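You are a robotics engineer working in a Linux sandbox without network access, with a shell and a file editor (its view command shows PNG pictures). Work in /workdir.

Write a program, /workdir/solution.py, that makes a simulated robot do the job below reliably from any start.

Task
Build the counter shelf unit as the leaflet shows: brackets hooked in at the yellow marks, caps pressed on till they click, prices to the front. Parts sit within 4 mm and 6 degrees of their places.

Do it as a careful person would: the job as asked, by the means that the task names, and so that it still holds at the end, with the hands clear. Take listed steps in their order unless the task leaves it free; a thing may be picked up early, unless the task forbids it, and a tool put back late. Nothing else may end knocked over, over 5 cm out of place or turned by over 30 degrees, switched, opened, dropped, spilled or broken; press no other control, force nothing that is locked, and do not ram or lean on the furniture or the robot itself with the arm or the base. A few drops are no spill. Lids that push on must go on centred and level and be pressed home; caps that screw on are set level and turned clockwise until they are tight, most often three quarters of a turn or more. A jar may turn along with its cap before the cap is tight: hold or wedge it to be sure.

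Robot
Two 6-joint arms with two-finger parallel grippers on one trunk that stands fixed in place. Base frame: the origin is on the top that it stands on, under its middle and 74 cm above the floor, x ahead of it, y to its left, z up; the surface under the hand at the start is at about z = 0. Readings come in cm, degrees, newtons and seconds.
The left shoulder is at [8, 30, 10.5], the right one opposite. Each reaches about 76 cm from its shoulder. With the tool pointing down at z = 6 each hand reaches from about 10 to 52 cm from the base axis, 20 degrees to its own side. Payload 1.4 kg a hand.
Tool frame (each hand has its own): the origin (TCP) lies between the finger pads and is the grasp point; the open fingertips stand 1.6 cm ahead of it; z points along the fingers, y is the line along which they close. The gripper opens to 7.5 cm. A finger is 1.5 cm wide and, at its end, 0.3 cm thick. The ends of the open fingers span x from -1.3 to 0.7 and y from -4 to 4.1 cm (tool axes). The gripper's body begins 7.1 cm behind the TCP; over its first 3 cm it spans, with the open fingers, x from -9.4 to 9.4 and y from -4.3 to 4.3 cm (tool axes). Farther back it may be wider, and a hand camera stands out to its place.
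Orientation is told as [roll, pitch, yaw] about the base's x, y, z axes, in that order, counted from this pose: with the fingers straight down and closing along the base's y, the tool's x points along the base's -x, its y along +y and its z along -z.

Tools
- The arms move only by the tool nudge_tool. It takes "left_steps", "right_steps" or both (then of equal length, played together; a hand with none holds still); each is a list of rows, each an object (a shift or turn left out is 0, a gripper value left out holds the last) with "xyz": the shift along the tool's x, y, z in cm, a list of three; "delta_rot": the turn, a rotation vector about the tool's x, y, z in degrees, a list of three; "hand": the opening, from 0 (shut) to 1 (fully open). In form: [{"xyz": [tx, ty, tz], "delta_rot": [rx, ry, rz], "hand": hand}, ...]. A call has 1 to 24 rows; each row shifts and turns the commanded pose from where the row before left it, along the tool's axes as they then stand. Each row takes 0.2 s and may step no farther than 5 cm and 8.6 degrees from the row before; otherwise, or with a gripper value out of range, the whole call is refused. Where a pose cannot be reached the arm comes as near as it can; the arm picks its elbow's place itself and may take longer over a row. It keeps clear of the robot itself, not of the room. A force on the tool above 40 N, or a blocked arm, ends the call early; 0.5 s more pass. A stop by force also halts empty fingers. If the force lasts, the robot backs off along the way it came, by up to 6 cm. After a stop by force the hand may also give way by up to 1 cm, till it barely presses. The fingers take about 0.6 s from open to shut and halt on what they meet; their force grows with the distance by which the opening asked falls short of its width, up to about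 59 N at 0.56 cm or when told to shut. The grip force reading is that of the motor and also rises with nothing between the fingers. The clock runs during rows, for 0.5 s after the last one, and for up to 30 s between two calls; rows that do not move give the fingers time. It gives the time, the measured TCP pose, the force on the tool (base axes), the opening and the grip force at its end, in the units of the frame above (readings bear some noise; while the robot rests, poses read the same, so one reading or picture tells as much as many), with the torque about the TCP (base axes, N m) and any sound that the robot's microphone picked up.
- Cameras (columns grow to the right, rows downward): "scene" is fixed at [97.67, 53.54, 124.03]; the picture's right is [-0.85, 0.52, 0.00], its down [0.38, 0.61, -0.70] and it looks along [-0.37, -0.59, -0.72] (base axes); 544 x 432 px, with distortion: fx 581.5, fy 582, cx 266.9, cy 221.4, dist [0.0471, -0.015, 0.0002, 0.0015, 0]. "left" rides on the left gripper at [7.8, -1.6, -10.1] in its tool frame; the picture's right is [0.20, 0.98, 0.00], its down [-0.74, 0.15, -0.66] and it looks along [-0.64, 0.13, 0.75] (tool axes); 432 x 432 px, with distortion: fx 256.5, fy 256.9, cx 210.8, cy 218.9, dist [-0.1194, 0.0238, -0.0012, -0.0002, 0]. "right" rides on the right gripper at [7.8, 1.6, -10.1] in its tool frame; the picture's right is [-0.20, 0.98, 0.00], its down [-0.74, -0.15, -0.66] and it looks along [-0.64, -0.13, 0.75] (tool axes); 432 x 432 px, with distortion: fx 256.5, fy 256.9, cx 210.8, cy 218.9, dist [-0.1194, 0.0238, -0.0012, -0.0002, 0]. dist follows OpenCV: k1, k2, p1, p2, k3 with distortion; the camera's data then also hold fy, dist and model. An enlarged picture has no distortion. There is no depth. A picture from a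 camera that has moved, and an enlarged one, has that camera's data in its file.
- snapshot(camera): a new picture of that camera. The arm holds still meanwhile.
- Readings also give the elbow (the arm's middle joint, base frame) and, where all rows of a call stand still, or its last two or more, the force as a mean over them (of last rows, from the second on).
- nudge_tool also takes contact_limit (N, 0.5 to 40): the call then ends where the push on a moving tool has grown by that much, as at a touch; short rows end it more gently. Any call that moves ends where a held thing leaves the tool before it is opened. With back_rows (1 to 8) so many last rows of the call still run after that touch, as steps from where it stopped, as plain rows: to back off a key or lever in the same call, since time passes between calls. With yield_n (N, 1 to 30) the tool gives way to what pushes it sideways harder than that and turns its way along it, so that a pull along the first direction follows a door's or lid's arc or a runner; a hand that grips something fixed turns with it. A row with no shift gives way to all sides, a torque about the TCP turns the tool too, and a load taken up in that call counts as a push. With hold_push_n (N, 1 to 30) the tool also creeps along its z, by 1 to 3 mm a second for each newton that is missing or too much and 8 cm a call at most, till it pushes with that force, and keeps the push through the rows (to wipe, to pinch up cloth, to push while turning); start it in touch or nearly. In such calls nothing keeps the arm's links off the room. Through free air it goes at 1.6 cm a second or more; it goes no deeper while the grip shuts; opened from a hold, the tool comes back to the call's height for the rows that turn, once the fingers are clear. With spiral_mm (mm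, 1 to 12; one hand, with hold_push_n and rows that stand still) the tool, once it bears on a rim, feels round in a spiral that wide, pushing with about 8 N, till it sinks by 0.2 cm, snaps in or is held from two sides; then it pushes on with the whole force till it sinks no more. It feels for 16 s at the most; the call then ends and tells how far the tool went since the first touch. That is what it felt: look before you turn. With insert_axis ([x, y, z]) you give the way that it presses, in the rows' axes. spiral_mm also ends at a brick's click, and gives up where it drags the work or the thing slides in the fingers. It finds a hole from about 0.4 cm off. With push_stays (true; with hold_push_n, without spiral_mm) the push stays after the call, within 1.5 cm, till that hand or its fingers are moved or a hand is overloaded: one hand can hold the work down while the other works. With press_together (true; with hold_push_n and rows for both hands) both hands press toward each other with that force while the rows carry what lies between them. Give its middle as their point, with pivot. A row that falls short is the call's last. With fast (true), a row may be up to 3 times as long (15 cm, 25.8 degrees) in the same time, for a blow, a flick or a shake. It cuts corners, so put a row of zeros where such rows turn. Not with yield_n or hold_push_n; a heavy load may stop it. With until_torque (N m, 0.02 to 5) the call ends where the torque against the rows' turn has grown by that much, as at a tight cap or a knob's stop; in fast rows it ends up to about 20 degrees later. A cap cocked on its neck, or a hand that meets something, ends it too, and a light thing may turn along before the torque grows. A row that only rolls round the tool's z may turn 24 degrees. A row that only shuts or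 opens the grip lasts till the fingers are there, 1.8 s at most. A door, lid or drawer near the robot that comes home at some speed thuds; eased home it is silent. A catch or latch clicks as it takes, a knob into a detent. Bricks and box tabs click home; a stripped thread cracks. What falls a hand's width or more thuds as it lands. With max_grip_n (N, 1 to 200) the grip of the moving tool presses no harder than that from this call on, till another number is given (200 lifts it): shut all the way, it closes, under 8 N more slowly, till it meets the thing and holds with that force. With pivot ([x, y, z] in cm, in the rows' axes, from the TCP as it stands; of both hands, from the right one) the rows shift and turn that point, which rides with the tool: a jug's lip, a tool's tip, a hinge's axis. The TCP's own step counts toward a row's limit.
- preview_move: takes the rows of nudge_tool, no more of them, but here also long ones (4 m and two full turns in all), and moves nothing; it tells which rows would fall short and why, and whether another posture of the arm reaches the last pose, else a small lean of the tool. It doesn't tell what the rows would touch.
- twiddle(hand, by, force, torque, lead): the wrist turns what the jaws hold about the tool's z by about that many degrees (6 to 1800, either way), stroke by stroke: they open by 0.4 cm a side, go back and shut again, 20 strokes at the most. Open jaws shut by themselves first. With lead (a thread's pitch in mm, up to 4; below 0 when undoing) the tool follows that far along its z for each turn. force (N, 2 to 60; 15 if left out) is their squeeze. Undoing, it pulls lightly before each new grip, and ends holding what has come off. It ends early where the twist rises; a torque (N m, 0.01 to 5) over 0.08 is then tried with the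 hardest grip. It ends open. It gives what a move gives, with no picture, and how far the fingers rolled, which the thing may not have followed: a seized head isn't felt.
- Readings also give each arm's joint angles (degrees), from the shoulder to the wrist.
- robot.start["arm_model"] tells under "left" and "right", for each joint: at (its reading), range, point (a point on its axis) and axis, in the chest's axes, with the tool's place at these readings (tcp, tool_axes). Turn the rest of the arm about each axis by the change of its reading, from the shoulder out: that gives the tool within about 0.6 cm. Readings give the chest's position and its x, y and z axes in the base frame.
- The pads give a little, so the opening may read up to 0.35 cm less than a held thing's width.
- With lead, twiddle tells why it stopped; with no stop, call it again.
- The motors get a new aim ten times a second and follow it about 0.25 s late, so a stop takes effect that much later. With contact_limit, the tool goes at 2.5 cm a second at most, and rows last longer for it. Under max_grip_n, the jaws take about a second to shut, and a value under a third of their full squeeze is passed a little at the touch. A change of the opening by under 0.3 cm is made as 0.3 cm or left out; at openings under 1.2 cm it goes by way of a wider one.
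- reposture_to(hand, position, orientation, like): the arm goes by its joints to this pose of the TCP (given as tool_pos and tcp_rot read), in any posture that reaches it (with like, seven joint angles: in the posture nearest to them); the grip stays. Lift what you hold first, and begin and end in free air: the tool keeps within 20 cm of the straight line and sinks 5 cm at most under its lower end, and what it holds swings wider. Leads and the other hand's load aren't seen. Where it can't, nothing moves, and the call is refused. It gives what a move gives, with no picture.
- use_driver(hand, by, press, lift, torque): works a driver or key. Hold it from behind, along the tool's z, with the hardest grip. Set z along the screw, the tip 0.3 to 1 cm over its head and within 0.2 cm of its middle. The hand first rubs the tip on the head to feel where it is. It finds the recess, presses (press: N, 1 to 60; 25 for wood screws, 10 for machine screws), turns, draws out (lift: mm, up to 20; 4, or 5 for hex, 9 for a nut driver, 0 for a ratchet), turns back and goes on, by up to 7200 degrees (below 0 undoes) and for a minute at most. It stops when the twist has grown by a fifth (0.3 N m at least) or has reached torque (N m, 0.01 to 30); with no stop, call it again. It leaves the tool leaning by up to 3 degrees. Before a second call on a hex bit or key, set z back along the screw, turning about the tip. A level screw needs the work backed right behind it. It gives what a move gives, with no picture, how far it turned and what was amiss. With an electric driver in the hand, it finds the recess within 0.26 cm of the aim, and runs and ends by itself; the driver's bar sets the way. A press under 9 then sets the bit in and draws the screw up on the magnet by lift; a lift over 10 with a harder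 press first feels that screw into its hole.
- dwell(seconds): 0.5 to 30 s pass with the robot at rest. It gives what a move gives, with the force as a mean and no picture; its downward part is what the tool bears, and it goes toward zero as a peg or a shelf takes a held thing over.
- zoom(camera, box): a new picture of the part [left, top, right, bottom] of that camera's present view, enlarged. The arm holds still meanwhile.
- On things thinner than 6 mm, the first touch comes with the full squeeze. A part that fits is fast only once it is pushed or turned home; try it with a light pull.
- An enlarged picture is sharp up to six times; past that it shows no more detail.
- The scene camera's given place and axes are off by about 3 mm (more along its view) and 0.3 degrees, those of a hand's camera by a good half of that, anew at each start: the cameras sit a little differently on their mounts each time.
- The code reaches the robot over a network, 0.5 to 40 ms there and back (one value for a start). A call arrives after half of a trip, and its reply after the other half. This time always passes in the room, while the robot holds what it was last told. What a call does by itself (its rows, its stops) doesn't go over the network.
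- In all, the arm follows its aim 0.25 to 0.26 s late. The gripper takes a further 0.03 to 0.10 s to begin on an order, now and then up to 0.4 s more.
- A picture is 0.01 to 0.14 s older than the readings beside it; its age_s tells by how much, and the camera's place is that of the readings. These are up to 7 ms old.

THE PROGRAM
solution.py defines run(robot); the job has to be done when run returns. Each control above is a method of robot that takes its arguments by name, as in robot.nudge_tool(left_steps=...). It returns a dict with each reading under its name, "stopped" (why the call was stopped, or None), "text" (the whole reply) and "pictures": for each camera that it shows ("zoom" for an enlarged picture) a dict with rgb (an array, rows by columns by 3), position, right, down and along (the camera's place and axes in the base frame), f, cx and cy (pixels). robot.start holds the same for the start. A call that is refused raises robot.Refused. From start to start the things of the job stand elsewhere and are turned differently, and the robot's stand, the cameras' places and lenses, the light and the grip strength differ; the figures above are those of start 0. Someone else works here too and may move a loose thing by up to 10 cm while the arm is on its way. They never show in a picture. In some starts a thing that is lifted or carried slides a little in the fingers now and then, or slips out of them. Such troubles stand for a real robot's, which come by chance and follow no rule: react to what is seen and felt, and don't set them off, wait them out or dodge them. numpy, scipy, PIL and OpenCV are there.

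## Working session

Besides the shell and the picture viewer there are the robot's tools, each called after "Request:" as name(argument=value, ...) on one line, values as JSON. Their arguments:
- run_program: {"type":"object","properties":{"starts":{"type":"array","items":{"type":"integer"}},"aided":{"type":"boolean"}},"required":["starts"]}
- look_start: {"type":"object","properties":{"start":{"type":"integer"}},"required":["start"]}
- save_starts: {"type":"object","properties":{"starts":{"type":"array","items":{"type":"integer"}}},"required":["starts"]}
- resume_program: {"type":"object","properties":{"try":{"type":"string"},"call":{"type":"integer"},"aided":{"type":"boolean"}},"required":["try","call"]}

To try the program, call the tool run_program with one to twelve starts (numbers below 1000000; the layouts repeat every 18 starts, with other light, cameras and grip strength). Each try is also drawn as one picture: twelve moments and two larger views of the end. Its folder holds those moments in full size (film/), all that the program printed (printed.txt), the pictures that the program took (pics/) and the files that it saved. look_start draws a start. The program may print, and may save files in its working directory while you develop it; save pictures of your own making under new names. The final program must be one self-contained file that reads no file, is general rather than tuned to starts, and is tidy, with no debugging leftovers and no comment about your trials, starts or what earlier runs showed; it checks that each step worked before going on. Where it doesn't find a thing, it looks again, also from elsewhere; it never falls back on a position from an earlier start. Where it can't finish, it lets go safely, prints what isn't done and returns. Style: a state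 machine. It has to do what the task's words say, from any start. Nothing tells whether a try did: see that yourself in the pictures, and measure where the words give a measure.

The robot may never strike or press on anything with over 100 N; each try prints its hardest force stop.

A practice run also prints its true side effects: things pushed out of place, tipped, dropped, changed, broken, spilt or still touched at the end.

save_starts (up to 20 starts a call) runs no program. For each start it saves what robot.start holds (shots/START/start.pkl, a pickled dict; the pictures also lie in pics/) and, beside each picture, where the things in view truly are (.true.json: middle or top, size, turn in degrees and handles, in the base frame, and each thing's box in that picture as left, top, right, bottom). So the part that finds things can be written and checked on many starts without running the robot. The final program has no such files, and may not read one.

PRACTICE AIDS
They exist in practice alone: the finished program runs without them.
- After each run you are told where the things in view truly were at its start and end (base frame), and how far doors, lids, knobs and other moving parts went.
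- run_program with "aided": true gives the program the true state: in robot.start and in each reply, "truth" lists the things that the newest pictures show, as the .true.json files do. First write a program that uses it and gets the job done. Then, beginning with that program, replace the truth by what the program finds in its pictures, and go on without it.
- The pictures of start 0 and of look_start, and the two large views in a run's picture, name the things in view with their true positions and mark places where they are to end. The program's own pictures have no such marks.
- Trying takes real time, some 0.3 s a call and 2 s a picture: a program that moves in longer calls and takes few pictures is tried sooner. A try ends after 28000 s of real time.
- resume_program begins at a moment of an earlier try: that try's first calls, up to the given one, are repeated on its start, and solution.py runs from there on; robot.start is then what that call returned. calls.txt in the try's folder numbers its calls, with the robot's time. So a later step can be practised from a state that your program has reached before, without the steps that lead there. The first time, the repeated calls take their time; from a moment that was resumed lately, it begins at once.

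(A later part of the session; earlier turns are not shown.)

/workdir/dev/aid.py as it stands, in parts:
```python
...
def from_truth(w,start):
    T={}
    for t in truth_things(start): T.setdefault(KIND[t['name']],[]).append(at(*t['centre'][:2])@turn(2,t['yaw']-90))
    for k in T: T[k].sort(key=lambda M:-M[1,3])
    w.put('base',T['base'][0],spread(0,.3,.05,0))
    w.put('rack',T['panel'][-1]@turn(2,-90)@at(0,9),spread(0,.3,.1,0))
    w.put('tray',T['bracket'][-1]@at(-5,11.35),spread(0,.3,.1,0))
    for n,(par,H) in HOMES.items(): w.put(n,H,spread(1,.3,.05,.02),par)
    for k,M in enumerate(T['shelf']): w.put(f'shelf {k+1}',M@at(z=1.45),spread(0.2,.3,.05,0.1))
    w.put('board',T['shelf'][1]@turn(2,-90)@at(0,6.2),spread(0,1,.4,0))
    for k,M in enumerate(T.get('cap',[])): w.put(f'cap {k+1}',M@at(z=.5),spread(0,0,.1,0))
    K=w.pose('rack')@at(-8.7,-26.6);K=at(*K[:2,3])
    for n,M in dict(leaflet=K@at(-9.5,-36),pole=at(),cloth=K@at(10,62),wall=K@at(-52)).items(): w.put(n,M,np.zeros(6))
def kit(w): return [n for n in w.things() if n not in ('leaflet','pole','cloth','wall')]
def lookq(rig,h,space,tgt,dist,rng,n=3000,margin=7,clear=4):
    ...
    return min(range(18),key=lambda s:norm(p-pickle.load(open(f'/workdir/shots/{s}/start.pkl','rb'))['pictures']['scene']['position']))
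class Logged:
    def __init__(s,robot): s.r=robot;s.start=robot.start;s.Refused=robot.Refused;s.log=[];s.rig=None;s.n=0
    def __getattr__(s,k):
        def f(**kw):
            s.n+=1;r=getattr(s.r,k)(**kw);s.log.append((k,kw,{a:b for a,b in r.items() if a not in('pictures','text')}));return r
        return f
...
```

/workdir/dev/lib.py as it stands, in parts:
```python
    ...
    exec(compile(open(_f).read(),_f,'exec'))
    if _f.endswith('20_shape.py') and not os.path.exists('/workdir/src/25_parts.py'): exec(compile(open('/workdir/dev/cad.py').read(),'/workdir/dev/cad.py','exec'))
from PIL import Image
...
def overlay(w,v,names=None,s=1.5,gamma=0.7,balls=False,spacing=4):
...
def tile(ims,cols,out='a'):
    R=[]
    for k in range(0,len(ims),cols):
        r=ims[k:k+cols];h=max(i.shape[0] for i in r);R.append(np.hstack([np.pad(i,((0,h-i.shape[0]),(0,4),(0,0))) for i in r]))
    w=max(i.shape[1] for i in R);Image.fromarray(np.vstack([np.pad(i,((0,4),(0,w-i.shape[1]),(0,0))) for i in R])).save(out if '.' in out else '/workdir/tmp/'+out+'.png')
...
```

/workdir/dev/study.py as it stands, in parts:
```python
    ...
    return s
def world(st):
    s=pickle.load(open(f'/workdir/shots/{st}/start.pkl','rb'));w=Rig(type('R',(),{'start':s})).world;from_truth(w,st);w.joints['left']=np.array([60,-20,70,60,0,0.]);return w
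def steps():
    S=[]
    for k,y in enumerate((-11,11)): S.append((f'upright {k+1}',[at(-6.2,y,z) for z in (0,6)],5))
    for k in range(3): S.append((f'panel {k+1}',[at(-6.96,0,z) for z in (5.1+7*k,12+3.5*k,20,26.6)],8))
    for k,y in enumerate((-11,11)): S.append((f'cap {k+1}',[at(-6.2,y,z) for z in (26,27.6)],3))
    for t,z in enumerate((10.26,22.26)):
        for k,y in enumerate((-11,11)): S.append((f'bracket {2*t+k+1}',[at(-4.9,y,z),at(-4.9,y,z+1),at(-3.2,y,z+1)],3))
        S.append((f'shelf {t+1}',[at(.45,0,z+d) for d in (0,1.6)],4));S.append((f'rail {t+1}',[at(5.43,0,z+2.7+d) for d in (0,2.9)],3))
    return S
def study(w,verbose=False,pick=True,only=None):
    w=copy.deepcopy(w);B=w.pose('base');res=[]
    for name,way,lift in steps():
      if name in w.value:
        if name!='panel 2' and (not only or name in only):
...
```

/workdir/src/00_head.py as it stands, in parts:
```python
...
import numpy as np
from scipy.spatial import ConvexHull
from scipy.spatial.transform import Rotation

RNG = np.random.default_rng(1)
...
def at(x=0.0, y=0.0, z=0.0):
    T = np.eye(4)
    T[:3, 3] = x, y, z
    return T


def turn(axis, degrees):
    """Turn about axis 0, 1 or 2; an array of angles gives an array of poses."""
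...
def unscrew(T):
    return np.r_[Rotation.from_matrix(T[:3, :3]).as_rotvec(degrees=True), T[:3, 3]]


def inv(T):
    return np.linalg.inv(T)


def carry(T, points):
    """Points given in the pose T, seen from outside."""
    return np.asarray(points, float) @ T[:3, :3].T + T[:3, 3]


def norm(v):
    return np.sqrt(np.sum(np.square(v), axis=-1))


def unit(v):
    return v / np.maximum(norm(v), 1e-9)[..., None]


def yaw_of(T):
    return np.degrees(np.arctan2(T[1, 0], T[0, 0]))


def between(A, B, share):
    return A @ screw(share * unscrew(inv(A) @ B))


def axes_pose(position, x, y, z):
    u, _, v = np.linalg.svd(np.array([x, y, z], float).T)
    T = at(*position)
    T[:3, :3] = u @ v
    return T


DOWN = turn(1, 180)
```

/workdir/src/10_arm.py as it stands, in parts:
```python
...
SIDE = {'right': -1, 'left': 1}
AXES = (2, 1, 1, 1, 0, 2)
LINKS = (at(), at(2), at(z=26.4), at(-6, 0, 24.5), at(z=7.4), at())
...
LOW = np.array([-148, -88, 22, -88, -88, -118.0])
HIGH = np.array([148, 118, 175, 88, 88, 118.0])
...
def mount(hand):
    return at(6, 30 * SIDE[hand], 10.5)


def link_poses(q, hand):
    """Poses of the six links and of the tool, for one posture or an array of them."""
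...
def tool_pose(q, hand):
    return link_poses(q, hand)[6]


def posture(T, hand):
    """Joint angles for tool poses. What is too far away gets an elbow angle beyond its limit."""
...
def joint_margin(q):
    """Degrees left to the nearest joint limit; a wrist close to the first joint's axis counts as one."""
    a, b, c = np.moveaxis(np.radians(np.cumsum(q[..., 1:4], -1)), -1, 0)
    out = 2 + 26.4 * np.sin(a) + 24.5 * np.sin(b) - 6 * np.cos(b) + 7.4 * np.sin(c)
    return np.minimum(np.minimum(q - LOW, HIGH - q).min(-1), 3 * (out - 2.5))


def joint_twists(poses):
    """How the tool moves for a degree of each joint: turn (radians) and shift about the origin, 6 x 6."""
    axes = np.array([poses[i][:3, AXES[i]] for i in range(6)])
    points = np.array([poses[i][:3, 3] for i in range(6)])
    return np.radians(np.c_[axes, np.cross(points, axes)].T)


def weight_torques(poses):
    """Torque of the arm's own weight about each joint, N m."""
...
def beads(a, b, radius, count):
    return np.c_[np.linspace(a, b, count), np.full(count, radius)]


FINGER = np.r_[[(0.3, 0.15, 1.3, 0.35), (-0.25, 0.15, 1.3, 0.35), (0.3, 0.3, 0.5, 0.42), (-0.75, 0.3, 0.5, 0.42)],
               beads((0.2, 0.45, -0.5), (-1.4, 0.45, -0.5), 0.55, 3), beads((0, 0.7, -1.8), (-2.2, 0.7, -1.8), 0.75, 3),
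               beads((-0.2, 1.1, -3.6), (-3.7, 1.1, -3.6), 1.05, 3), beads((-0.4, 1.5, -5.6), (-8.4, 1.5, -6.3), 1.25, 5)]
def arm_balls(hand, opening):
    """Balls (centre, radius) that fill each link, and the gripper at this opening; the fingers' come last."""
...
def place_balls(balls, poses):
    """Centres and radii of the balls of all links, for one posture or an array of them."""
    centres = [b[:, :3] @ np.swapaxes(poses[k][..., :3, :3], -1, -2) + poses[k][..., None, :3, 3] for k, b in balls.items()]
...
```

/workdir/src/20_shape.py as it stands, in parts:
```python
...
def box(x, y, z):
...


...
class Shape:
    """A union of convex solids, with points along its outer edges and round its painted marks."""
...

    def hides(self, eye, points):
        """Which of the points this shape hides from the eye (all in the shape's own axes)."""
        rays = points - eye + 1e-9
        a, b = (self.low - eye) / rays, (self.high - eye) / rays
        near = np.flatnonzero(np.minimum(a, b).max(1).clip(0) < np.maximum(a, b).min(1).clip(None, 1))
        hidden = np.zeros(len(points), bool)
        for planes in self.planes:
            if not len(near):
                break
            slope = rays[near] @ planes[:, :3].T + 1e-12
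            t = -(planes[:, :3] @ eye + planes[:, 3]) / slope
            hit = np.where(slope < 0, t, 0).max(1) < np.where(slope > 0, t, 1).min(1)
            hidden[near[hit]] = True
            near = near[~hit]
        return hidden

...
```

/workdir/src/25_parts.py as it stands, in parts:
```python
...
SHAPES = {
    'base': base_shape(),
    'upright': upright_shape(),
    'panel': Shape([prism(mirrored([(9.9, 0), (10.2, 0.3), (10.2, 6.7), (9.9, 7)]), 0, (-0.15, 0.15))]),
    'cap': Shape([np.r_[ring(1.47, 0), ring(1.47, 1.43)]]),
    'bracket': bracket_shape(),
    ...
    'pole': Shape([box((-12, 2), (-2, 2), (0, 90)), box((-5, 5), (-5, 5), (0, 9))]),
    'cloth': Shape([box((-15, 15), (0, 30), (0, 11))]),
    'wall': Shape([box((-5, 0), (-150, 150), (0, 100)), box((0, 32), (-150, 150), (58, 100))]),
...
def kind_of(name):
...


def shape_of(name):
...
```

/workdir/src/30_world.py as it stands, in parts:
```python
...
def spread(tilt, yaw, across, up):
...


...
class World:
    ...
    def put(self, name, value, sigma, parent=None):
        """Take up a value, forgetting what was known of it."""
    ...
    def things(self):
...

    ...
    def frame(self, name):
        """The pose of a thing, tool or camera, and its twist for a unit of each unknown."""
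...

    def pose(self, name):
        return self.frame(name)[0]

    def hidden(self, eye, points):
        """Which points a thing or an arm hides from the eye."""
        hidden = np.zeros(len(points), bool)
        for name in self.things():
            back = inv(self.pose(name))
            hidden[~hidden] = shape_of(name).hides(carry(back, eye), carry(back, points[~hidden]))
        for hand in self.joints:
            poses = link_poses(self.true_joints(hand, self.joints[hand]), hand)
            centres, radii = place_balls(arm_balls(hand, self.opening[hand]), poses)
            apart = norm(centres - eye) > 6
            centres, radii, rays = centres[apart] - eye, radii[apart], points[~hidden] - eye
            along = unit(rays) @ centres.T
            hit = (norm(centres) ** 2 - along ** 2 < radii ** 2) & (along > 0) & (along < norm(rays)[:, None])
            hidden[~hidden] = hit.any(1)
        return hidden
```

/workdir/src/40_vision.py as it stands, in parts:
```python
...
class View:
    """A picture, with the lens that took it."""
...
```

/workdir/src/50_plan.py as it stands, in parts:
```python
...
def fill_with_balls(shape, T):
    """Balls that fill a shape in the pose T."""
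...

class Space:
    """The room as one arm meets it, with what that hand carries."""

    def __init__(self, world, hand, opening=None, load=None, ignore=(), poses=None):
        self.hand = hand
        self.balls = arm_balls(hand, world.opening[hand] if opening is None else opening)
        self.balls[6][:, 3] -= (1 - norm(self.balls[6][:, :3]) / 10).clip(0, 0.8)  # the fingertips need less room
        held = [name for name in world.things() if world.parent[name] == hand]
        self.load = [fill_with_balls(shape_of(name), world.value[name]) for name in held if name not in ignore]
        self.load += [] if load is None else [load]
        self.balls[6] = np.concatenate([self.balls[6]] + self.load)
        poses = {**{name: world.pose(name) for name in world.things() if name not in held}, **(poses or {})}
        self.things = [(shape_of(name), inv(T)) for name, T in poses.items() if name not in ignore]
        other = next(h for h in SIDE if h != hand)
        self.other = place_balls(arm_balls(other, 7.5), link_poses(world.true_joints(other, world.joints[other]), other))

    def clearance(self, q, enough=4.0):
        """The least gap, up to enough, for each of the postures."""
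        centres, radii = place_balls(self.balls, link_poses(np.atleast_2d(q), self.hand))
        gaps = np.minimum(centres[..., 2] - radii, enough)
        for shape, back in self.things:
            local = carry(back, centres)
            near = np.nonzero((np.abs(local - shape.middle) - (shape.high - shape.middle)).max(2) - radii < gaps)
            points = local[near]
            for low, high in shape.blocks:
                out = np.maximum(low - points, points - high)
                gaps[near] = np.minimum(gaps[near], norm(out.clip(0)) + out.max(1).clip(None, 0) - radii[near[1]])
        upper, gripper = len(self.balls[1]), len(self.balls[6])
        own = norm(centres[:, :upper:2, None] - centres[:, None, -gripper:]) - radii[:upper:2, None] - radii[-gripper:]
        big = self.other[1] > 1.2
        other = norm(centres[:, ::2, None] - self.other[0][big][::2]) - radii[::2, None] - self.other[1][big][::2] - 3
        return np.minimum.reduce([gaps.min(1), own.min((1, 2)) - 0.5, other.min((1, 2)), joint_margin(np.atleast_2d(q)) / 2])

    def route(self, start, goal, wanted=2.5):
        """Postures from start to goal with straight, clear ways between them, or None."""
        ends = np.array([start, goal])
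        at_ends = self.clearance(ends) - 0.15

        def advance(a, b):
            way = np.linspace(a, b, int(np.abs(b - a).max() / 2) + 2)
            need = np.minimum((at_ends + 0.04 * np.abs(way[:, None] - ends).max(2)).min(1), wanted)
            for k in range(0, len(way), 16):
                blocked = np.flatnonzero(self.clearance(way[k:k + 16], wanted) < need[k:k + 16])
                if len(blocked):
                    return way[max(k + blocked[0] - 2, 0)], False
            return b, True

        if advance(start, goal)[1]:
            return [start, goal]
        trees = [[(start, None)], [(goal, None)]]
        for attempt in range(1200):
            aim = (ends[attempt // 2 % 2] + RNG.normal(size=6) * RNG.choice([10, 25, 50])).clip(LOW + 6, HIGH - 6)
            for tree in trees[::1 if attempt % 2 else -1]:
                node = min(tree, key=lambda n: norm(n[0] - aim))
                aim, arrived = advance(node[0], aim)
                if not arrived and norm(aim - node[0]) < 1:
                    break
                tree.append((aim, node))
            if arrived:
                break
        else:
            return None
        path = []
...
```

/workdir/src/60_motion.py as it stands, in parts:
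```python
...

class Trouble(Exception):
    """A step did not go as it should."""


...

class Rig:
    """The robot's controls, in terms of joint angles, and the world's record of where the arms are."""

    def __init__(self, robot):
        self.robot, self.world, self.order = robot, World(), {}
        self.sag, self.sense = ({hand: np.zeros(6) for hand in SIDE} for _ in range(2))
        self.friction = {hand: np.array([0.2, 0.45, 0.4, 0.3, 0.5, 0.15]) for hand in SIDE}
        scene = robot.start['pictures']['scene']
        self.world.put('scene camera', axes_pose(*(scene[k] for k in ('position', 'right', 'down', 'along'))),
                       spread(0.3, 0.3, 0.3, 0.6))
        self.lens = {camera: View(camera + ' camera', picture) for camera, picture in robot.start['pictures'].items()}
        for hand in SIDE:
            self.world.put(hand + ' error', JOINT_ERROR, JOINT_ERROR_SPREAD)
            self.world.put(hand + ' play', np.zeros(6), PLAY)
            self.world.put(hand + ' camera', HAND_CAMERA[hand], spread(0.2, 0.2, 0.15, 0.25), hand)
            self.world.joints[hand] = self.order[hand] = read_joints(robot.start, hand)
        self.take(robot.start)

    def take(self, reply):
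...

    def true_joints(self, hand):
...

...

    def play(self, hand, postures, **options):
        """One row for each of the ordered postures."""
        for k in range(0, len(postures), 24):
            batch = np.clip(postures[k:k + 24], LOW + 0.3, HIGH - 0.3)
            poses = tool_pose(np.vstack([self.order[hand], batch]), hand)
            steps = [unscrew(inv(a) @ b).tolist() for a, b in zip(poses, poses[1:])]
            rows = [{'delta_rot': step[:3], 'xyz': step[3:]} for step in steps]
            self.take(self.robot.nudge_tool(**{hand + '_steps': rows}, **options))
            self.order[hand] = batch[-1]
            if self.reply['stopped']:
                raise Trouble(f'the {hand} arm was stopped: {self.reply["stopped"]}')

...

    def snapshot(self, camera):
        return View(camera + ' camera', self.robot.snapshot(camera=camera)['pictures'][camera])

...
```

```bash
cd /workdir && python - <<'E'
s=open('src/50_plan.py').read()
a=s.index('class Space');b=s.index('    def route')
s=s[:a]+'''class Space:
    """The room as one arm meets it, with what that hand carries. Alone, it leaves out the other arm."""

    def __init__(self, world, hand, opening=None, ignore=(), alone=False):
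        self.hand = hand
        self.balls = arm_balls(hand, world.opening[hand] if opening is None else opening)
        self.balls[6][:, 3] -= (1 - norm(self.balls[6][:, :3]) / 10).clip(0, 0.8)  # the fingertips need less room
        names = [name for name in world.things() if name not in ignore]
        load = [fill_with_balls(shape_of(name), world.value[name]) for name in names if world.parent[name] == hand]
        self.balls[6] = np.concatenate([self.balls[6]] + load)
        self.things = [(shape_of(name), world.pose(name)) for name in names if world.parent[name] != hand]
        self.other = None if alone else world.arm(OTHER[hand])

    def clearance(self, q, enough=2.5):
        """The least gap, up to enough, for each of the postures; three degrees to a joint's limit count as a cm."""
        q = np.atleast_2d(q)
        centres, radii = place_balls(self.balls, link_poses(q, self.hand))
        gaps = np.minimum(centres[..., 2] - radii, enough)
        lows, highs = np.moveaxis(centres, 2, 0) - radii - enough, np.moveaxis(centres, 2, 0) + radii + enough

        def close_to(points, margin=0):
            return np.nonzero(((lows < points.max(0)[:, None, None] + margin) & (highs > points.min(0)[:, None, None] - margin)).all(0))

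        for shape, T in self.things:
            near = close_to(carry(T, shape.bounds))
            if len(near[0]):
                gaps[near] = np.minimum(gaps[near], shape.distance(carry(inv(T), centres[near])) - radii[near[1]])
        if self.other:
            near = close_to(self.other[0], 4)
            if len(near[0]):
                gaps[near] = np.minimum(gaps[near], (cdist(centres[near], self.other[0]) - self.other[1]).min(1) - radii[near[1]])
        upper, gripper = len(self.balls[1]), len(self.balls[6])
        own = norm(centres[:, :upper:2, None] - centres[:, None, -gripper:]) - radii[:upper:2, None] - radii[-gripper:]
        return np.minimum.reduce([gaps.min(1), own.min((1, 2)) - 0.5, joint_margin(q) / 3])

    def room(self, ways, enough=2.5):
        """The least gap along each of the ways; a way is a row of tool poses."""
        q = posture(ways, self.hand)
        gaps = np.minimum(joint_margin(q).min(-1) / 3, enough)
        for k in range(q.shape[-2]):
            live = gaps > 0
            if live.any():
                gaps[live] = np.minimum(gaps[live], self.clearance(q[live][:, k], enough))
        return gaps

    def way_out(self, T, length=5.0):
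        """The end of the clearest straight way back from the tool pose T."""
        back, side = -T[:3, 2], T[:3, 0]
        directions = unit(np.array([back, back + UP, UP] + [back + share * side for share in (-2, -1, -0.5, 0.5, 1, 2)]))
        shares = np.linspace(0.1, 1, 8)
        ways = np.array([[at(*d * length * share) @ T for share in shares] for d in directions])
        gaps = self.clearance(posture(ways, self.hand).reshape(-1, 6)).reshape(len(ways), -1)
        return ways[np.argmax(gaps.min(1).round(1) + 0.3 * gaps[:, -1].round(1) + 0.1 * gaps.mean(1)), -1]

'''+s[b:]
open('src/50_plan.py','w').write(s)
s=open('src/00_head.py').read()
s=s.replace("from scipy.spatial import ConvexHull\n","from scipy.spatial import ConvexHull\nfrom scipy.spatial.distance import cdist\n").replace("DOWN = turn(1, 180)\n","DOWN = turn(1, 180)\nUP = np.array([0, 0, 1.0])\n")
s=s.replace("def between(","def flat(T, z=0.0):\n    return at(T[0, 3], T[1, 3], z) @ turn(2, yaw_of(T))\n\n\ndef between(")
open('src/00_head.py','w').write(s)
s=open('src/10_arm.py').read()
s=s.replace("AXES = (","OTHER = {'right': 'left', 'left': 'right'}\nAXES = (")
open('src/10_arm.py','w').write(s)
s=open('src/20_shape.py').read()
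s=s.replace("    def hides(","""    def distance(self, points):
        \"\"\"How far points lie outside the shape's blocks.\"\"\"
        outs = [np.maximum(low - points, points - high) for low, high in self.blocks]
        return np.min([norm(out.clip(0)) + out.max(-1).clip(None, 0) for out in outs], axis=0)

    def hides(""")
open('src/20_shape.py','w').write(s)
s=open('src/25_parts.py').read()
s=s.replace("    'cloth':","    'mount': Shape([box((-3.8, 3.8), (-10, 10), (0, 0.5))]),\n    'cloth':")
open('src/25_parts.py','w').write(s)
s=open('src/30_world.py').read()
s=s.replace("""    def pose(self, name):
        return self.frame(name)[0]
""","""    def pose(self, name):
        if name in SIDE:
            return tool_pose(self.true_joints(name, self.joints[name]), name)
        return np.eye(4) if name is None else self.pose(self.parent[name]) @ self.value[name]

    def arm(self, hand):
        \"\"\"Centres and radii of the balls that fill an arm.\"\"\"
        return place_balls(arm_balls(hand, self.opening[hand]), link_poses(self.true_joints(hand, self.joints[hand]), hand))
""")
s=s.replace("""            poses = link_poses(self.true_joints(hand, self.joints[hand]), hand)
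            centres, radii = place_balls(arm_balls(hand, self.opening[hand]), poses)
""","""            centres, radii = self.arm(hand)
""")
open('src/30_world.py','w').write(s)

s=open('src/60_motion.py').read()
a=s.index('    def play');b=s.index('    def snapshot')
s=s[:a]+'''    def send(self, hand, rows):
        self.take(self.robot.nudge_tool(**{hand + '_steps': rows}))
        if self.reply['stopped']:
            self.order[hand] = self.world.joints[hand]
            raise Trouble(f'the {hand} arm {self.reply["stopped"]}')

    def play(self, hand, postures):
        """Order the postures, one row for each unless the step is too long for a row."""
        postures = np.vstack([self.order[hand], np.clip(postures, LOW + 0.3, HIGH - 0.3)])
        counts = row_lengths(postures, hand).astype(int) + 1
        postures = np.concatenate([np.linspace(a, b, n + 1)[1:] for a, b, n in zip(postures, postures[1:], counts)])
        for batch in np.array_split(postures, -(-len(postures) // 24)):
            poses = tool_pose(np.vstack([self.order[hand], batch]), hand)
            steps = [unscrew(inv(a) @ b).tolist() for a, b in zip(poses, poses[1:])]
            self.order[hand] = batch[-1]
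            self.send(hand, [{'delta_rot': step[:3], 'xyz': step[3:]} for step in steps])

    def drive(self, hand, path, pace=0.9, space=None, push=None, shake=0.0):
        """Take the arm through true postures, ordering each joint ahead by its sag and its friction.

        It slows down where the space is tight. A push (torque about the origin, force) is built up on the way.
        """
        path = [self.true_joints(hand), *path]
        fine = np.concatenate([np.linspace(a, b, int(np.abs(b - a).max()) + 2) for a, b in zip(path, path[1:])])
        if space:
            pace = pace * (space.clearance(fine[1:], 4) / 4).clip(0.2)
        count = np.r_[0, np.cumsum(row_lengths(fine, hand) / pace + 1e-9)]
        times = np.linspace(0, count[-1], int(count[-1]) + 2)[1:]
        rows = np.stack([np.interp(times, count, column) for column in fine.T], 1)
        last, orders, before = self.world.joints[hand], [], self.push[hand]
        self.push[hand] = np.zeros(6) if push is None else push
        for k, q in enumerate(rows):
            poses = link_poses(q, hand)
            aim = 2 * q - self.world.true_joints(hand, q)
            aim += q - self.world.true_joints(hand, aim)
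            friction = FRICTION + LOAD_FRICTION * np.abs(weight_torques(poses))
            wrench = before + (self.push[hand] - before) * min((k + 1) / min(len(rows), 4), 1)
            rest = aim + self.sag[hand] + COMPLIANCE * np.degrees(wrench @ joint_twists(poses))
            orders.append(rest + friction * (np.tanh((aim - last) / 0.04) + shake * SHAKE * (-1) ** k))
            last = aim
        self.play(hand, orders + [orders[-1], rest])
        return last - self.world.joints[hand]

    def glide(self, hand, T, pace=0.25, pivot=np.eye(4), **options):
        """Move the tool to T so that the pivot, a pose in the tool's axes, goes straight."""
        start = self.world.pose(hand) @ pivot
        path = posture(np.array([between(start, T @ pivot, share) for share in np.linspace(0, 1, 11)[1:]]) @ inv(pivot), hand)
        if joint_margin(path).min() < -4:
            raise Trouble(f'the {hand} arm cannot reach')
        return self.drive(hand, path, pace, **options)

    def settle(self, hand, T, points=((0, 0, 0),), within=0.1):
        """In free air, bring the tool to T, till these points of it are that close to their places."""
        for gain in (0.7, 0.5, 0.4, 0.4, 0.3, 0.3):
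            if norm(carry(T, points) - carry(self.world.pose(hand), points)).max() < within:
                break
            self.sag[hand] = self.sag[hand] + gain * self.glide(hand, T).clip(-1, 1)

    def travel(self, hand, q):
        """Go to the posture q round whatever is in the way."""
        space = Space(self.world, hand)
        path = space.route(self.true_joints(hand), q) or space.route(self.true_joints(hand), q, 1.0)
        if not path:
            raise Trouble(f'the {hand} arm has no clear way')
        self.sag[hand] = (self.sag[hand] + 0.7 * self.drive(hand, path[1:], space=space)).clip(-4, 4)

    def grip(self, hand, opening):
        if abs(opening - self.world.opening[hand]) > 0.25:
            self.send(hand, [{'hand': float(min(opening / 7.5, 1))}] * 3)

'''+s[b:]
s=s.replace("""        self.sag, self.sense = ({hand: np.zeros(6) for hand in SIDE} for _ in range(2))
        self.friction = {hand: np.array([0.2, 0.45, 0.4, 0.3, 0.5, 0.15]) for hand in SIDE}
""","""        self.sag, self.push = dict.fromkeys(SIDE, np.zeros(6)), dict.fromkeys(SIDE, np.zeros(6))
""")
s=s.replace("class Trouble(","""FRICTION = np.array([0.2, 0.1, 0.1, 0.2, 0.3, 0.28])  # degrees that a joint trails its order
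LOAD_FRICTION = np.array([0, 0.07, 0.075, 0.27, 0.1, 0])  # and more for each N m that it bears
COMPLIANCE = np.degrees(0.01 / np.array([80, 80, 80, 12, 12, 12]))  # degrees per N cm
SHAKE = np.array([1, 1, -1, 1, -1, 1])


class Trouble(""")
s=s.replace("class Rig:","""def row_lengths(postures, hand):
    \"\"\"The steps between postures, as shares of what one row may do.\"\"\"
    steps = np.diff(tool_pose(postures, hand), axis=0)
    turns = np.degrees(norm(steps[:, :3, :3].reshape(-1, 9)) / np.sqrt(2))
    return np.maximum.reduce([norm(steps[:, :3, 3]) / 4, turns / 8.4, np.abs(np.diff(postures, axis=0)).max(1) / 10])


def force_at(point, force):
    return np.r_[np.cross(point, force), force]


class Rig:""")
open('src/60_motion.py','w').write(s)
E
cat > src/70_grasp.py <<'E'


# ---------------------------------------------------------------- where the parts go and how to hold them

def hook_way(z):
    return [(3.0, 0, z + 0.9), (1.3, 0, z + 0.9), (1.3, 0, z)]


# In the leaflet's order: what bears each part, and its way in the bearers' axes from free air to its seat.
UPRIGHTS = ('upright 1', 'upright 2')
STEPS = {
    **{f'upright {k + 1}': (('base',), [(-6.2, y, 5.7), (-6.2, y, 0)]) for k, y in enumerate((-11, 11))},
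    **{f'panel {k + 1}': (UPRIGHTS, [(-0.76, 0, z) for z in (26.6, 21, 13 + 3.5 * k, 5.08 + 7 * k)]) for k in range(3)},
    **{f'cap {k + 1}': ((UPRIGHTS[k],), [(0, 0, 27.5), (0, 0, 26)]) for k in range(2)},
}
for tier, height in ((1, 10.26), (2, 22.26)):
    STEPS.update({f'bracket {2 * tier - 1 + k}': ((UPRIGHTS[k],), hook_way(height)) for k in range(2)})
    STEPS[f'shelf {tier}'] = (f'bracket {2 * tier - 1}', f'bracket {2 * tier}'), [(5.6, 0, 1.6), (5.3, 0, 0)]
    STEPS[f'rail {tier}'] = (f'shelf {tier}',), [(4.98, 0, 5.6), (4.98, 0, 2.7)]

LIFT = {'upright': 5, 'panel': 7.5, 'cap': 3, 'bracket': 4, 'shelf': 4, 'rail': 4}
SYMMETRY = {'panel': (0, 180), 'cap': range(0, 360, 15)}


def way_of(world, name):
    """The poses that a part goes through to its seat, as its bearers now stand."""
    bearers, offsets = STEPS[name]
    poses = [world.pose(bearer) for bearer in bearers]
    if len(poses) == 1:
        return np.array([poses[0] @ at(*offset) for offset in offsets])
    ends = zip(carry(poses[0], offsets), carry(poses[1], offsets))
    return np.array([axes_pose((a + b) / 2, np.cross(unit(b - a), UP), unit(b - a), UP) for a, b in ends])


class Grasps:
    """Tool poses in a part's axes: the pads at each of the points, the fingers turned about z and then tilted."""
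    PAD = at(0.1, 0, 0.9)

    def __init__(self, kind, opening, points, yaws, tilts, best):
        rows = np.array([(*point, yaw, tilt) for point in points for yaw in yaws for tilt in tilts], float)
        poses = turn(2, rows[:, 3]) @ turn(1, -rows[:, 4]) @ DOWN
        poses[:, :3, 3] = rows[:, :3]
        poses = poses @ inv(self.PAD)
        body = np.r_[arm_balls('right', opening)[6][:-2 * len(FINGER)], beads((-4.4, 0, -10), (-4.4, 0, -17), 3.1, 4)]
        clear = (SHAPES[kind].distance(place_balls({0: body}, [poses])[0]) - body[:, 3]).min(1) > 0.5
        self.poses, self.rows, self.opening = poses[clear], rows[clear], opening
        self.flaw = 0.004 * norm(self.rows[:, :3] - best) ** 2 + 0.001 * np.abs(self.rows[:, 4])
        self.turns = turn(2, np.array(SYMMETRY.get(kind, [0])))

    def room(self, space, way, poses=None):
        """For each grasp, the room that the arm has along a way of the part, and the part's best turn about its own axis."""
        poses = self.poses if poses is None else poses
        gaps = space.room(np.array(way) @ self.turns[:, None] @ poses[:, None, None])
        return gaps.max(1), self.turns[gaps.argmax(1)]


GRASPS = {kind: Grasps(kind, *family) for kind, family in {
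    'base': (7.0, [(-6.24, y, 3.7) for y in range(-12, 13, 2)], (90, 270), range(-30, 31, 10), (-6.24, 0, 3.7)),
    'upright': (5.0, [(0, 0, z) for z in (10, 14, 18, 22)], (0, 90, 180, 270), range(-110, 111, 10), (0, 0, 12)),
    'panel': (1.5, [(0, y, 5.7) for y in range(-8, 9)], (270,), range(-60, 71, 5), (0, 0, 5.7)),
    'cap': (4.6, [(0, 0, 1.0)], (0,), range(-45, 61, 5), (0, 0, 1)),
    'bracket': (1.5, [(x, 0, -0.8) for x in (2.5, 4, 6, 8, 9.8)] + [(2.5, 0, -2.5), (4, 0, -2.5), (6, 0, -2), (2, 0, -4.2)],
                (0, 180), range(-180, 180, 10), (4, 0, -2)),
    'shelf': (1.8, [(4.98, y, 1.4) for y in range(-8, 9, 2)], (90, 270), range(-50, 66, 5), (4.98, 0, 1.4)),
    'rail': (2.2, [(0, y, -0.2) for y in range(-8, 9, 2)], (90, 270), range(-50, 66, 5), (0, 0, 0)),
}.items()}


def room_to_fit(world, hand, name, poses=None):
    grasps = GRASPS[kind_of(name)]
    return grasps.room(Space(world, hand, grasps.opening, [name], alone=True), way_of(world, name), poses)


def room_to_pick(world, hand, name, poses=None):
    grasps, T = GRASPS[kind_of(name)], world.pose(name)
    return grasps.room(Space(world, hand, grasps.opening, [name], alone=True), [T, at(z=LIFT[kind_of(name)]) @ T], poses)
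E
cat > src/75_site.py <<'E'


# ---------------------------------------------------------------- where to build

ASIDE = {'tray': (1, 0), 'board': (0, -1), 'rack': (0, 1)}  # the way that each neighbour of the base gives, in its own axes
LASTING_SHIFT, PASSING_SHIFT = 4.0, 7.0


def ground_gap(poses, world, name):
    """The gap on the table between the base, in each of these poses, and another thing."""
    base, shape, T = SHAPES['base'], shape_of(name), world.pose(name)
    own, other = poses[..., :2, :2], np.broadcast_to(flat(T)[:2, :2], poses[..., :2, :2].shape)
    axes = np.swapaxes(np.concatenate([own, other], -1), -1, -2)
    apart = np.abs(axes @ (poses[..., :2, 3] - carry(T, shape.middle)[:2])[..., None])[..., 0]
    return (apart - np.abs(axes @ own) @ base.high[:2] - np.abs(axes @ other) @ (shape.high - shape.middle)[:2]).max(-1)


def shifts_needed(world, poses):
    """How far each neighbour must give for the base to stand in each of these poses; endless where it cannot stand."""
    world, shifts = copy.deepcopy(world), []
    for name, way in ASIDE.items():
        needed, home = np.full(poses.shape[:-2], np.inf), world.value[name]
        riders = [name] + [other for other in world.things() if world.parent[other] == name and kind_of(other) == 'shelf']
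        for shift in np.arange(0, PASSING_SHIFT + 0.1, 0.25):
            world.value[name], blocked = home @ at(*np.multiply(way, shift)), np.isinf(needed)
            needed[blocked] = np.where(np.min([ground_gap(poses[blocked], world, rider) for rider in riders], 0) > 0.2, shift, np.inf)
        shifts.append(needed)
    fixed = np.min([ground_gap(poses, world, name) for name in world.things() if kind_of(name) in ('mount', 'leaflet', 'pole')], 0)
    return np.where(fixed[..., None] > 0.7, np.stack(shifts, -1), np.inf)


def strain_at(world, site, shifts, worst):
    """How cramped the arms are, over all the steps, with the base at this site. Gives up beyond the worst."""
    world, strain = copy.deepcopy(world), 0.03 * shifts.sum() + 0.05 * shifts[2]
    world.value['base'] = site
    for (name, way), shift in zip(ASIDE.items(), shifts):
        world.value[name] = world.value[name] @ at(*np.multiply(way, shift))
    for name in STEPS:
        grasps, room = GRASPS[kind_of(name)], room_to_fit(world, 'right', name)[0]
        if kind_of(name) in ('upright', 'bracket'):
            room = room if room.max() > 1.5 else np.r_[room, room_to_fit(world, 'left', name)[0]]
        elif room.max() > 0:
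            room = np.minimum(room[room > 0], room_to_pick(world, 'right', name, grasps.poses[room > 0])[0])
        strain += np.exp(-2 * max(room.max(), -1)) + 5 * (room.max() < 0.2)
        if strain > worst:
            break
        world.value[name], world.parent[name] = way_of(world, name)[-1], None
    return strain


def choose_site(world):
    """A place for the base from which the arms reach every step: side-on to the right arm and facing the left one."""
    best, least = None, np.inf
    for facing, bearing in itertools.product((119, 100, 110, 90, 80), range(-57, 40, 4)):
        sites = np.array([flat(mount('right')) @ turn(2, bearing) @ at(r) @ turn(2, facing) for r in np.arange(27, 19, -0.25)])
        shifts = shifts_needed(world, sites)
        for k in np.flatnonzero(shifts.max(1) <= LASTING_SHIFT)[:1]:
            strain = strain_at(world, sites[k], shifts[k], least)
            if strain < least:
                best, least = sites[k], strain
    if best is None:
        raise Trouble('there is no room to turn the base')
    return best


def turning_way(world, site):
    """Poses by which the base turns into the site, and the least that its neighbours must give for that."""
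    start = world.pose('base')
    angle = (yaw_of(site) - yaw_of(start) + 100) % 360 - 100
    yaws = yaw_of(start) + np.linspace(0, angle, int(abs(angle) / 3) + 2)
    grid = np.moveaxis(np.mgrid[-14:14.1:0.5, -14:14.1:0.5], 0, -1)
    poses = np.broadcast_to(turn(2, yaws)[:, None, None], (len(yaws), *grid.shape[:2], 4, 4)).copy()
    poses[..., :2, 3] = grid + site[:2, 3]
    needed, middle = shifts_needed(world, poses), len(grid) // 2
    steps = list(itertools.product(range(-2, 3), repeat=2))
    choices = box(np.arange(0, PASSING_SHIFT + 0.1), *[np.arange(0, LASTING_SHIFT + 0.1)] * 2)
    choices = np.unique(np.maximum(choices, needed[-1, middle, middle].clip(0, LASTING_SHIFT)), axis=0)
    for shifts in sorted(choices, key=lambda s: s @ (1, 1, 2) + 2 * max(s[0] - LASTING_SHIFT, 0)):
        free = (needed <= shifts).all(-1)
        if not free.any((1, 2)).all():
            continue
        tolls = [np.where(layer, 3 / (cv2.distanceTransform(layer.astype(np.uint8), cv2.DIST_L2, 3) + 0.1), np.inf) for layer in free]
        costs = [tolls[0] + 0.1 * norm(poses[0, ..., :2, 3] - start[:2, 3])]
        for toll in tolls[1:]:
            costs.append(toll + np.min([np.roll(costs[-1], step, (0, 1)) + 0.1 * np.dot(step, step) for step in steps], 0))
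        if np.isfinite(costs[-1][middle, middle]):
            cells = [np.array([middle, middle])]
            for cost in costs[-2::-1]:
                step = min(steps, key=lambda s: cost[tuple((cells[0] - s) % len(grid))] + 0.1 * np.dot(s, s))
                cells.insert(0, (cells[0] - step) % len(grid))
            return [poses[k, i, j] for k, (i, j) in enumerate(cells)], shifts
    raise Trouble('there is no room to turn the base')
E
cd dev && python - <<'E'
s=open('aid.py').read()
s=s.replace("""    for k,M in enumerate(T['shelf']): w.put(f'shelf {k+1}',M@at(z=1.45),spread(0.2,.3,.05,0.1))
    w.put('board',T['shelf'][1]@turn(2,-90)@at(0,6.2),spread(0,1,.4,0))
    for k,M in enumerate(T.get('cap',[])): w.put(f'cap {k+1}',M@at(z=.5),spread(0,0,.1,0))
""","""    w.put('board',T['shelf'][1]@turn(2,-90)@at(0,6.2) if abs(yaw_of(T['shelf'][1])-90)<4 else T['shelf'][0]@turn(2,-90)@at(0,-6.2),spread(0,1,.4,0))
    for k,M in enumerate(T['shelf']): w.put(f'shelf {k+1}',inv(w.pose('board'))@M@at(z=1.45),spread(0.2,1,.4,0.1),'board')
    for k,M in enumerate((T.get('cap',[])*2)[:2]): w.put(f'cap {k+1}',inv(w.pose('tray'))@M@at(z=.5),spread(0,0,.1,0),'tray')
""").replace("wall=K@at(-52)).items()","wall=K@at(-52),**{'mount '+h:flat(mount(h)) for h in SIDE}).items()").replace("if n not in ('leaflet','pole','cloth','wall')","if kind_of(n) not in ('leaflet','pole','cloth','wall','mount')")
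a=s.index('class Logged')
s=s[:a]+'''def world(st):
    s=pickle.load(open(f'/workdir/shots/{st}/start.pkl','rb'));w=Rig(type('R',(),{'start':s})).world;from_truth(w,st);return w
def poly(name,T):
    s=shape_of(name);return carry(T,[(s.low[0],s.low[1],0),(s.high[0],s.low[1],0),(s.high[0],s.high[1],0),(s.low[0],s.high[1],0)])[:,:2]
def draw(w,name='',s=3,way=()):
    im=np.full((75*s,120*s,3),255,np.uint8)
    px=lambda P:np.c_[(25-P[:,1])*s,(65-P[:,0])*s].astype(np.int32)
    for T in way: cv2.polylines(im,[px(poly('base',T))],True,(200,200,255),1,cv2.LINE_AA)
    for n in w.things():
        if n not in('wall','cloth'): cv2.polylines(im,[px(poly(n,w.pose(n)))],True,(0,0,200) if n=='base' else (0,0,0),1,cv2.LINE_AA)
    cv2.fillPoly(im,[px(carry(w.pose('base'),[(-7.5,-12.4,0),(-4.9,-12.4,0),(-4.9,12.4,0),(-7.5,12.4,0)]))],(0,0,200));cv2.putText(im,name,(5,15),0,.45,(200,0,0))
    return im
def xyy(T): return '(%.1f %.1f %.1f)'%(T[0,3],T[1,3],yaw_of(T))
def wrench(rig,h): return np.r_[rig.reply[h+'_contact_force'],rig.reply[h+'_ft_torque']]
'''
open('aid.py','w').write(s)
E
cat > t.py <<'E'
from aid import *
ims=[]
for st in range(18):
    s=pickle.load(open(f'/workdir/shots/{st}/start.pkl','rb'));w=world(st);v=View('scene camera',s['pictures']['scene']);L=w.pose('leaflet')
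    fit(w,[v],kit(w));best=(0,)
    for dx in (-5,0):
      for dy in (-3,0,3):
        u=copy.deepcopy(w);u.put('leaflet',L@at(dx,dy),spread(0,3,2,0));r=fit(u,[v],['leaflet'],48,0)['leaflet']
        if r[1]>best[0]: best=(r[1],u)
    u=best[1];print(st,xyy(w.pose('base')),xyy(inv(L)@u.pose('leaflet')),'%.2f'%best[0]);ims.append(overlay(u,v,['leaflet'],.6))
tile(ims,6)
E
python t.py
```

```text
0 (32.8 -36.5 -0.3) (-1.7 1.9 -1.6) 0.97
1 (25.8 -36.4 -91.1) (-0.0 0.7 -0.5) 1.00
2 (27.8 -26.5 -0.2) (-3.3 -1.9 -0.7) 0.94
3 (22.8 -41.5 0.1) (1.4 -0.5 -0.1) 0.98
4 (27.8 -31.6 0.0) (1.0 -0.8 -1.1) 0.98
5 (22.8 -41.5 0.2) (1.1 -1.8 -0.2) 1.00
6 (23.8 -36.1 0.8) (-1.0 2.0 -3.5) 0.98
7 (27.8 -31.5 0.2) (-1.1 0.3 1.2) 1.00
8 (22.8 -36.5 -0.1) (3.2 -0.6 -1.0) 1.00
9 (27.8 -21.4 -0.1) (1.1 -1.6 1.4) 0.92
10 (27.3 -31.0 2.0) (-2.5 2.0 -1.9) 1.00
11 (27.8 -26.5 -0.0) (-1.3 0.6 0.3) 0.97
12 (22.8 -36.5 0.2) (-2.6 2.5 4.0) 1.00
13 (27.8 -36.5 -0.1) (-3.1 1.9 -6.7) 0.99
14 (27.8 -21.5 -0.1) (-1.0 -1.1 -2.6) 0.92
15 (27.8 -26.5 -0.0) (-1.6 2.9 2.5) 0.94
16 (26.4 -31.3 -0.8) (-3.0 0.4 -0.5) 0.96
17 (27.8 -36.5 -0.0) (-4.3 -1.9 -5.4) 0.99
```

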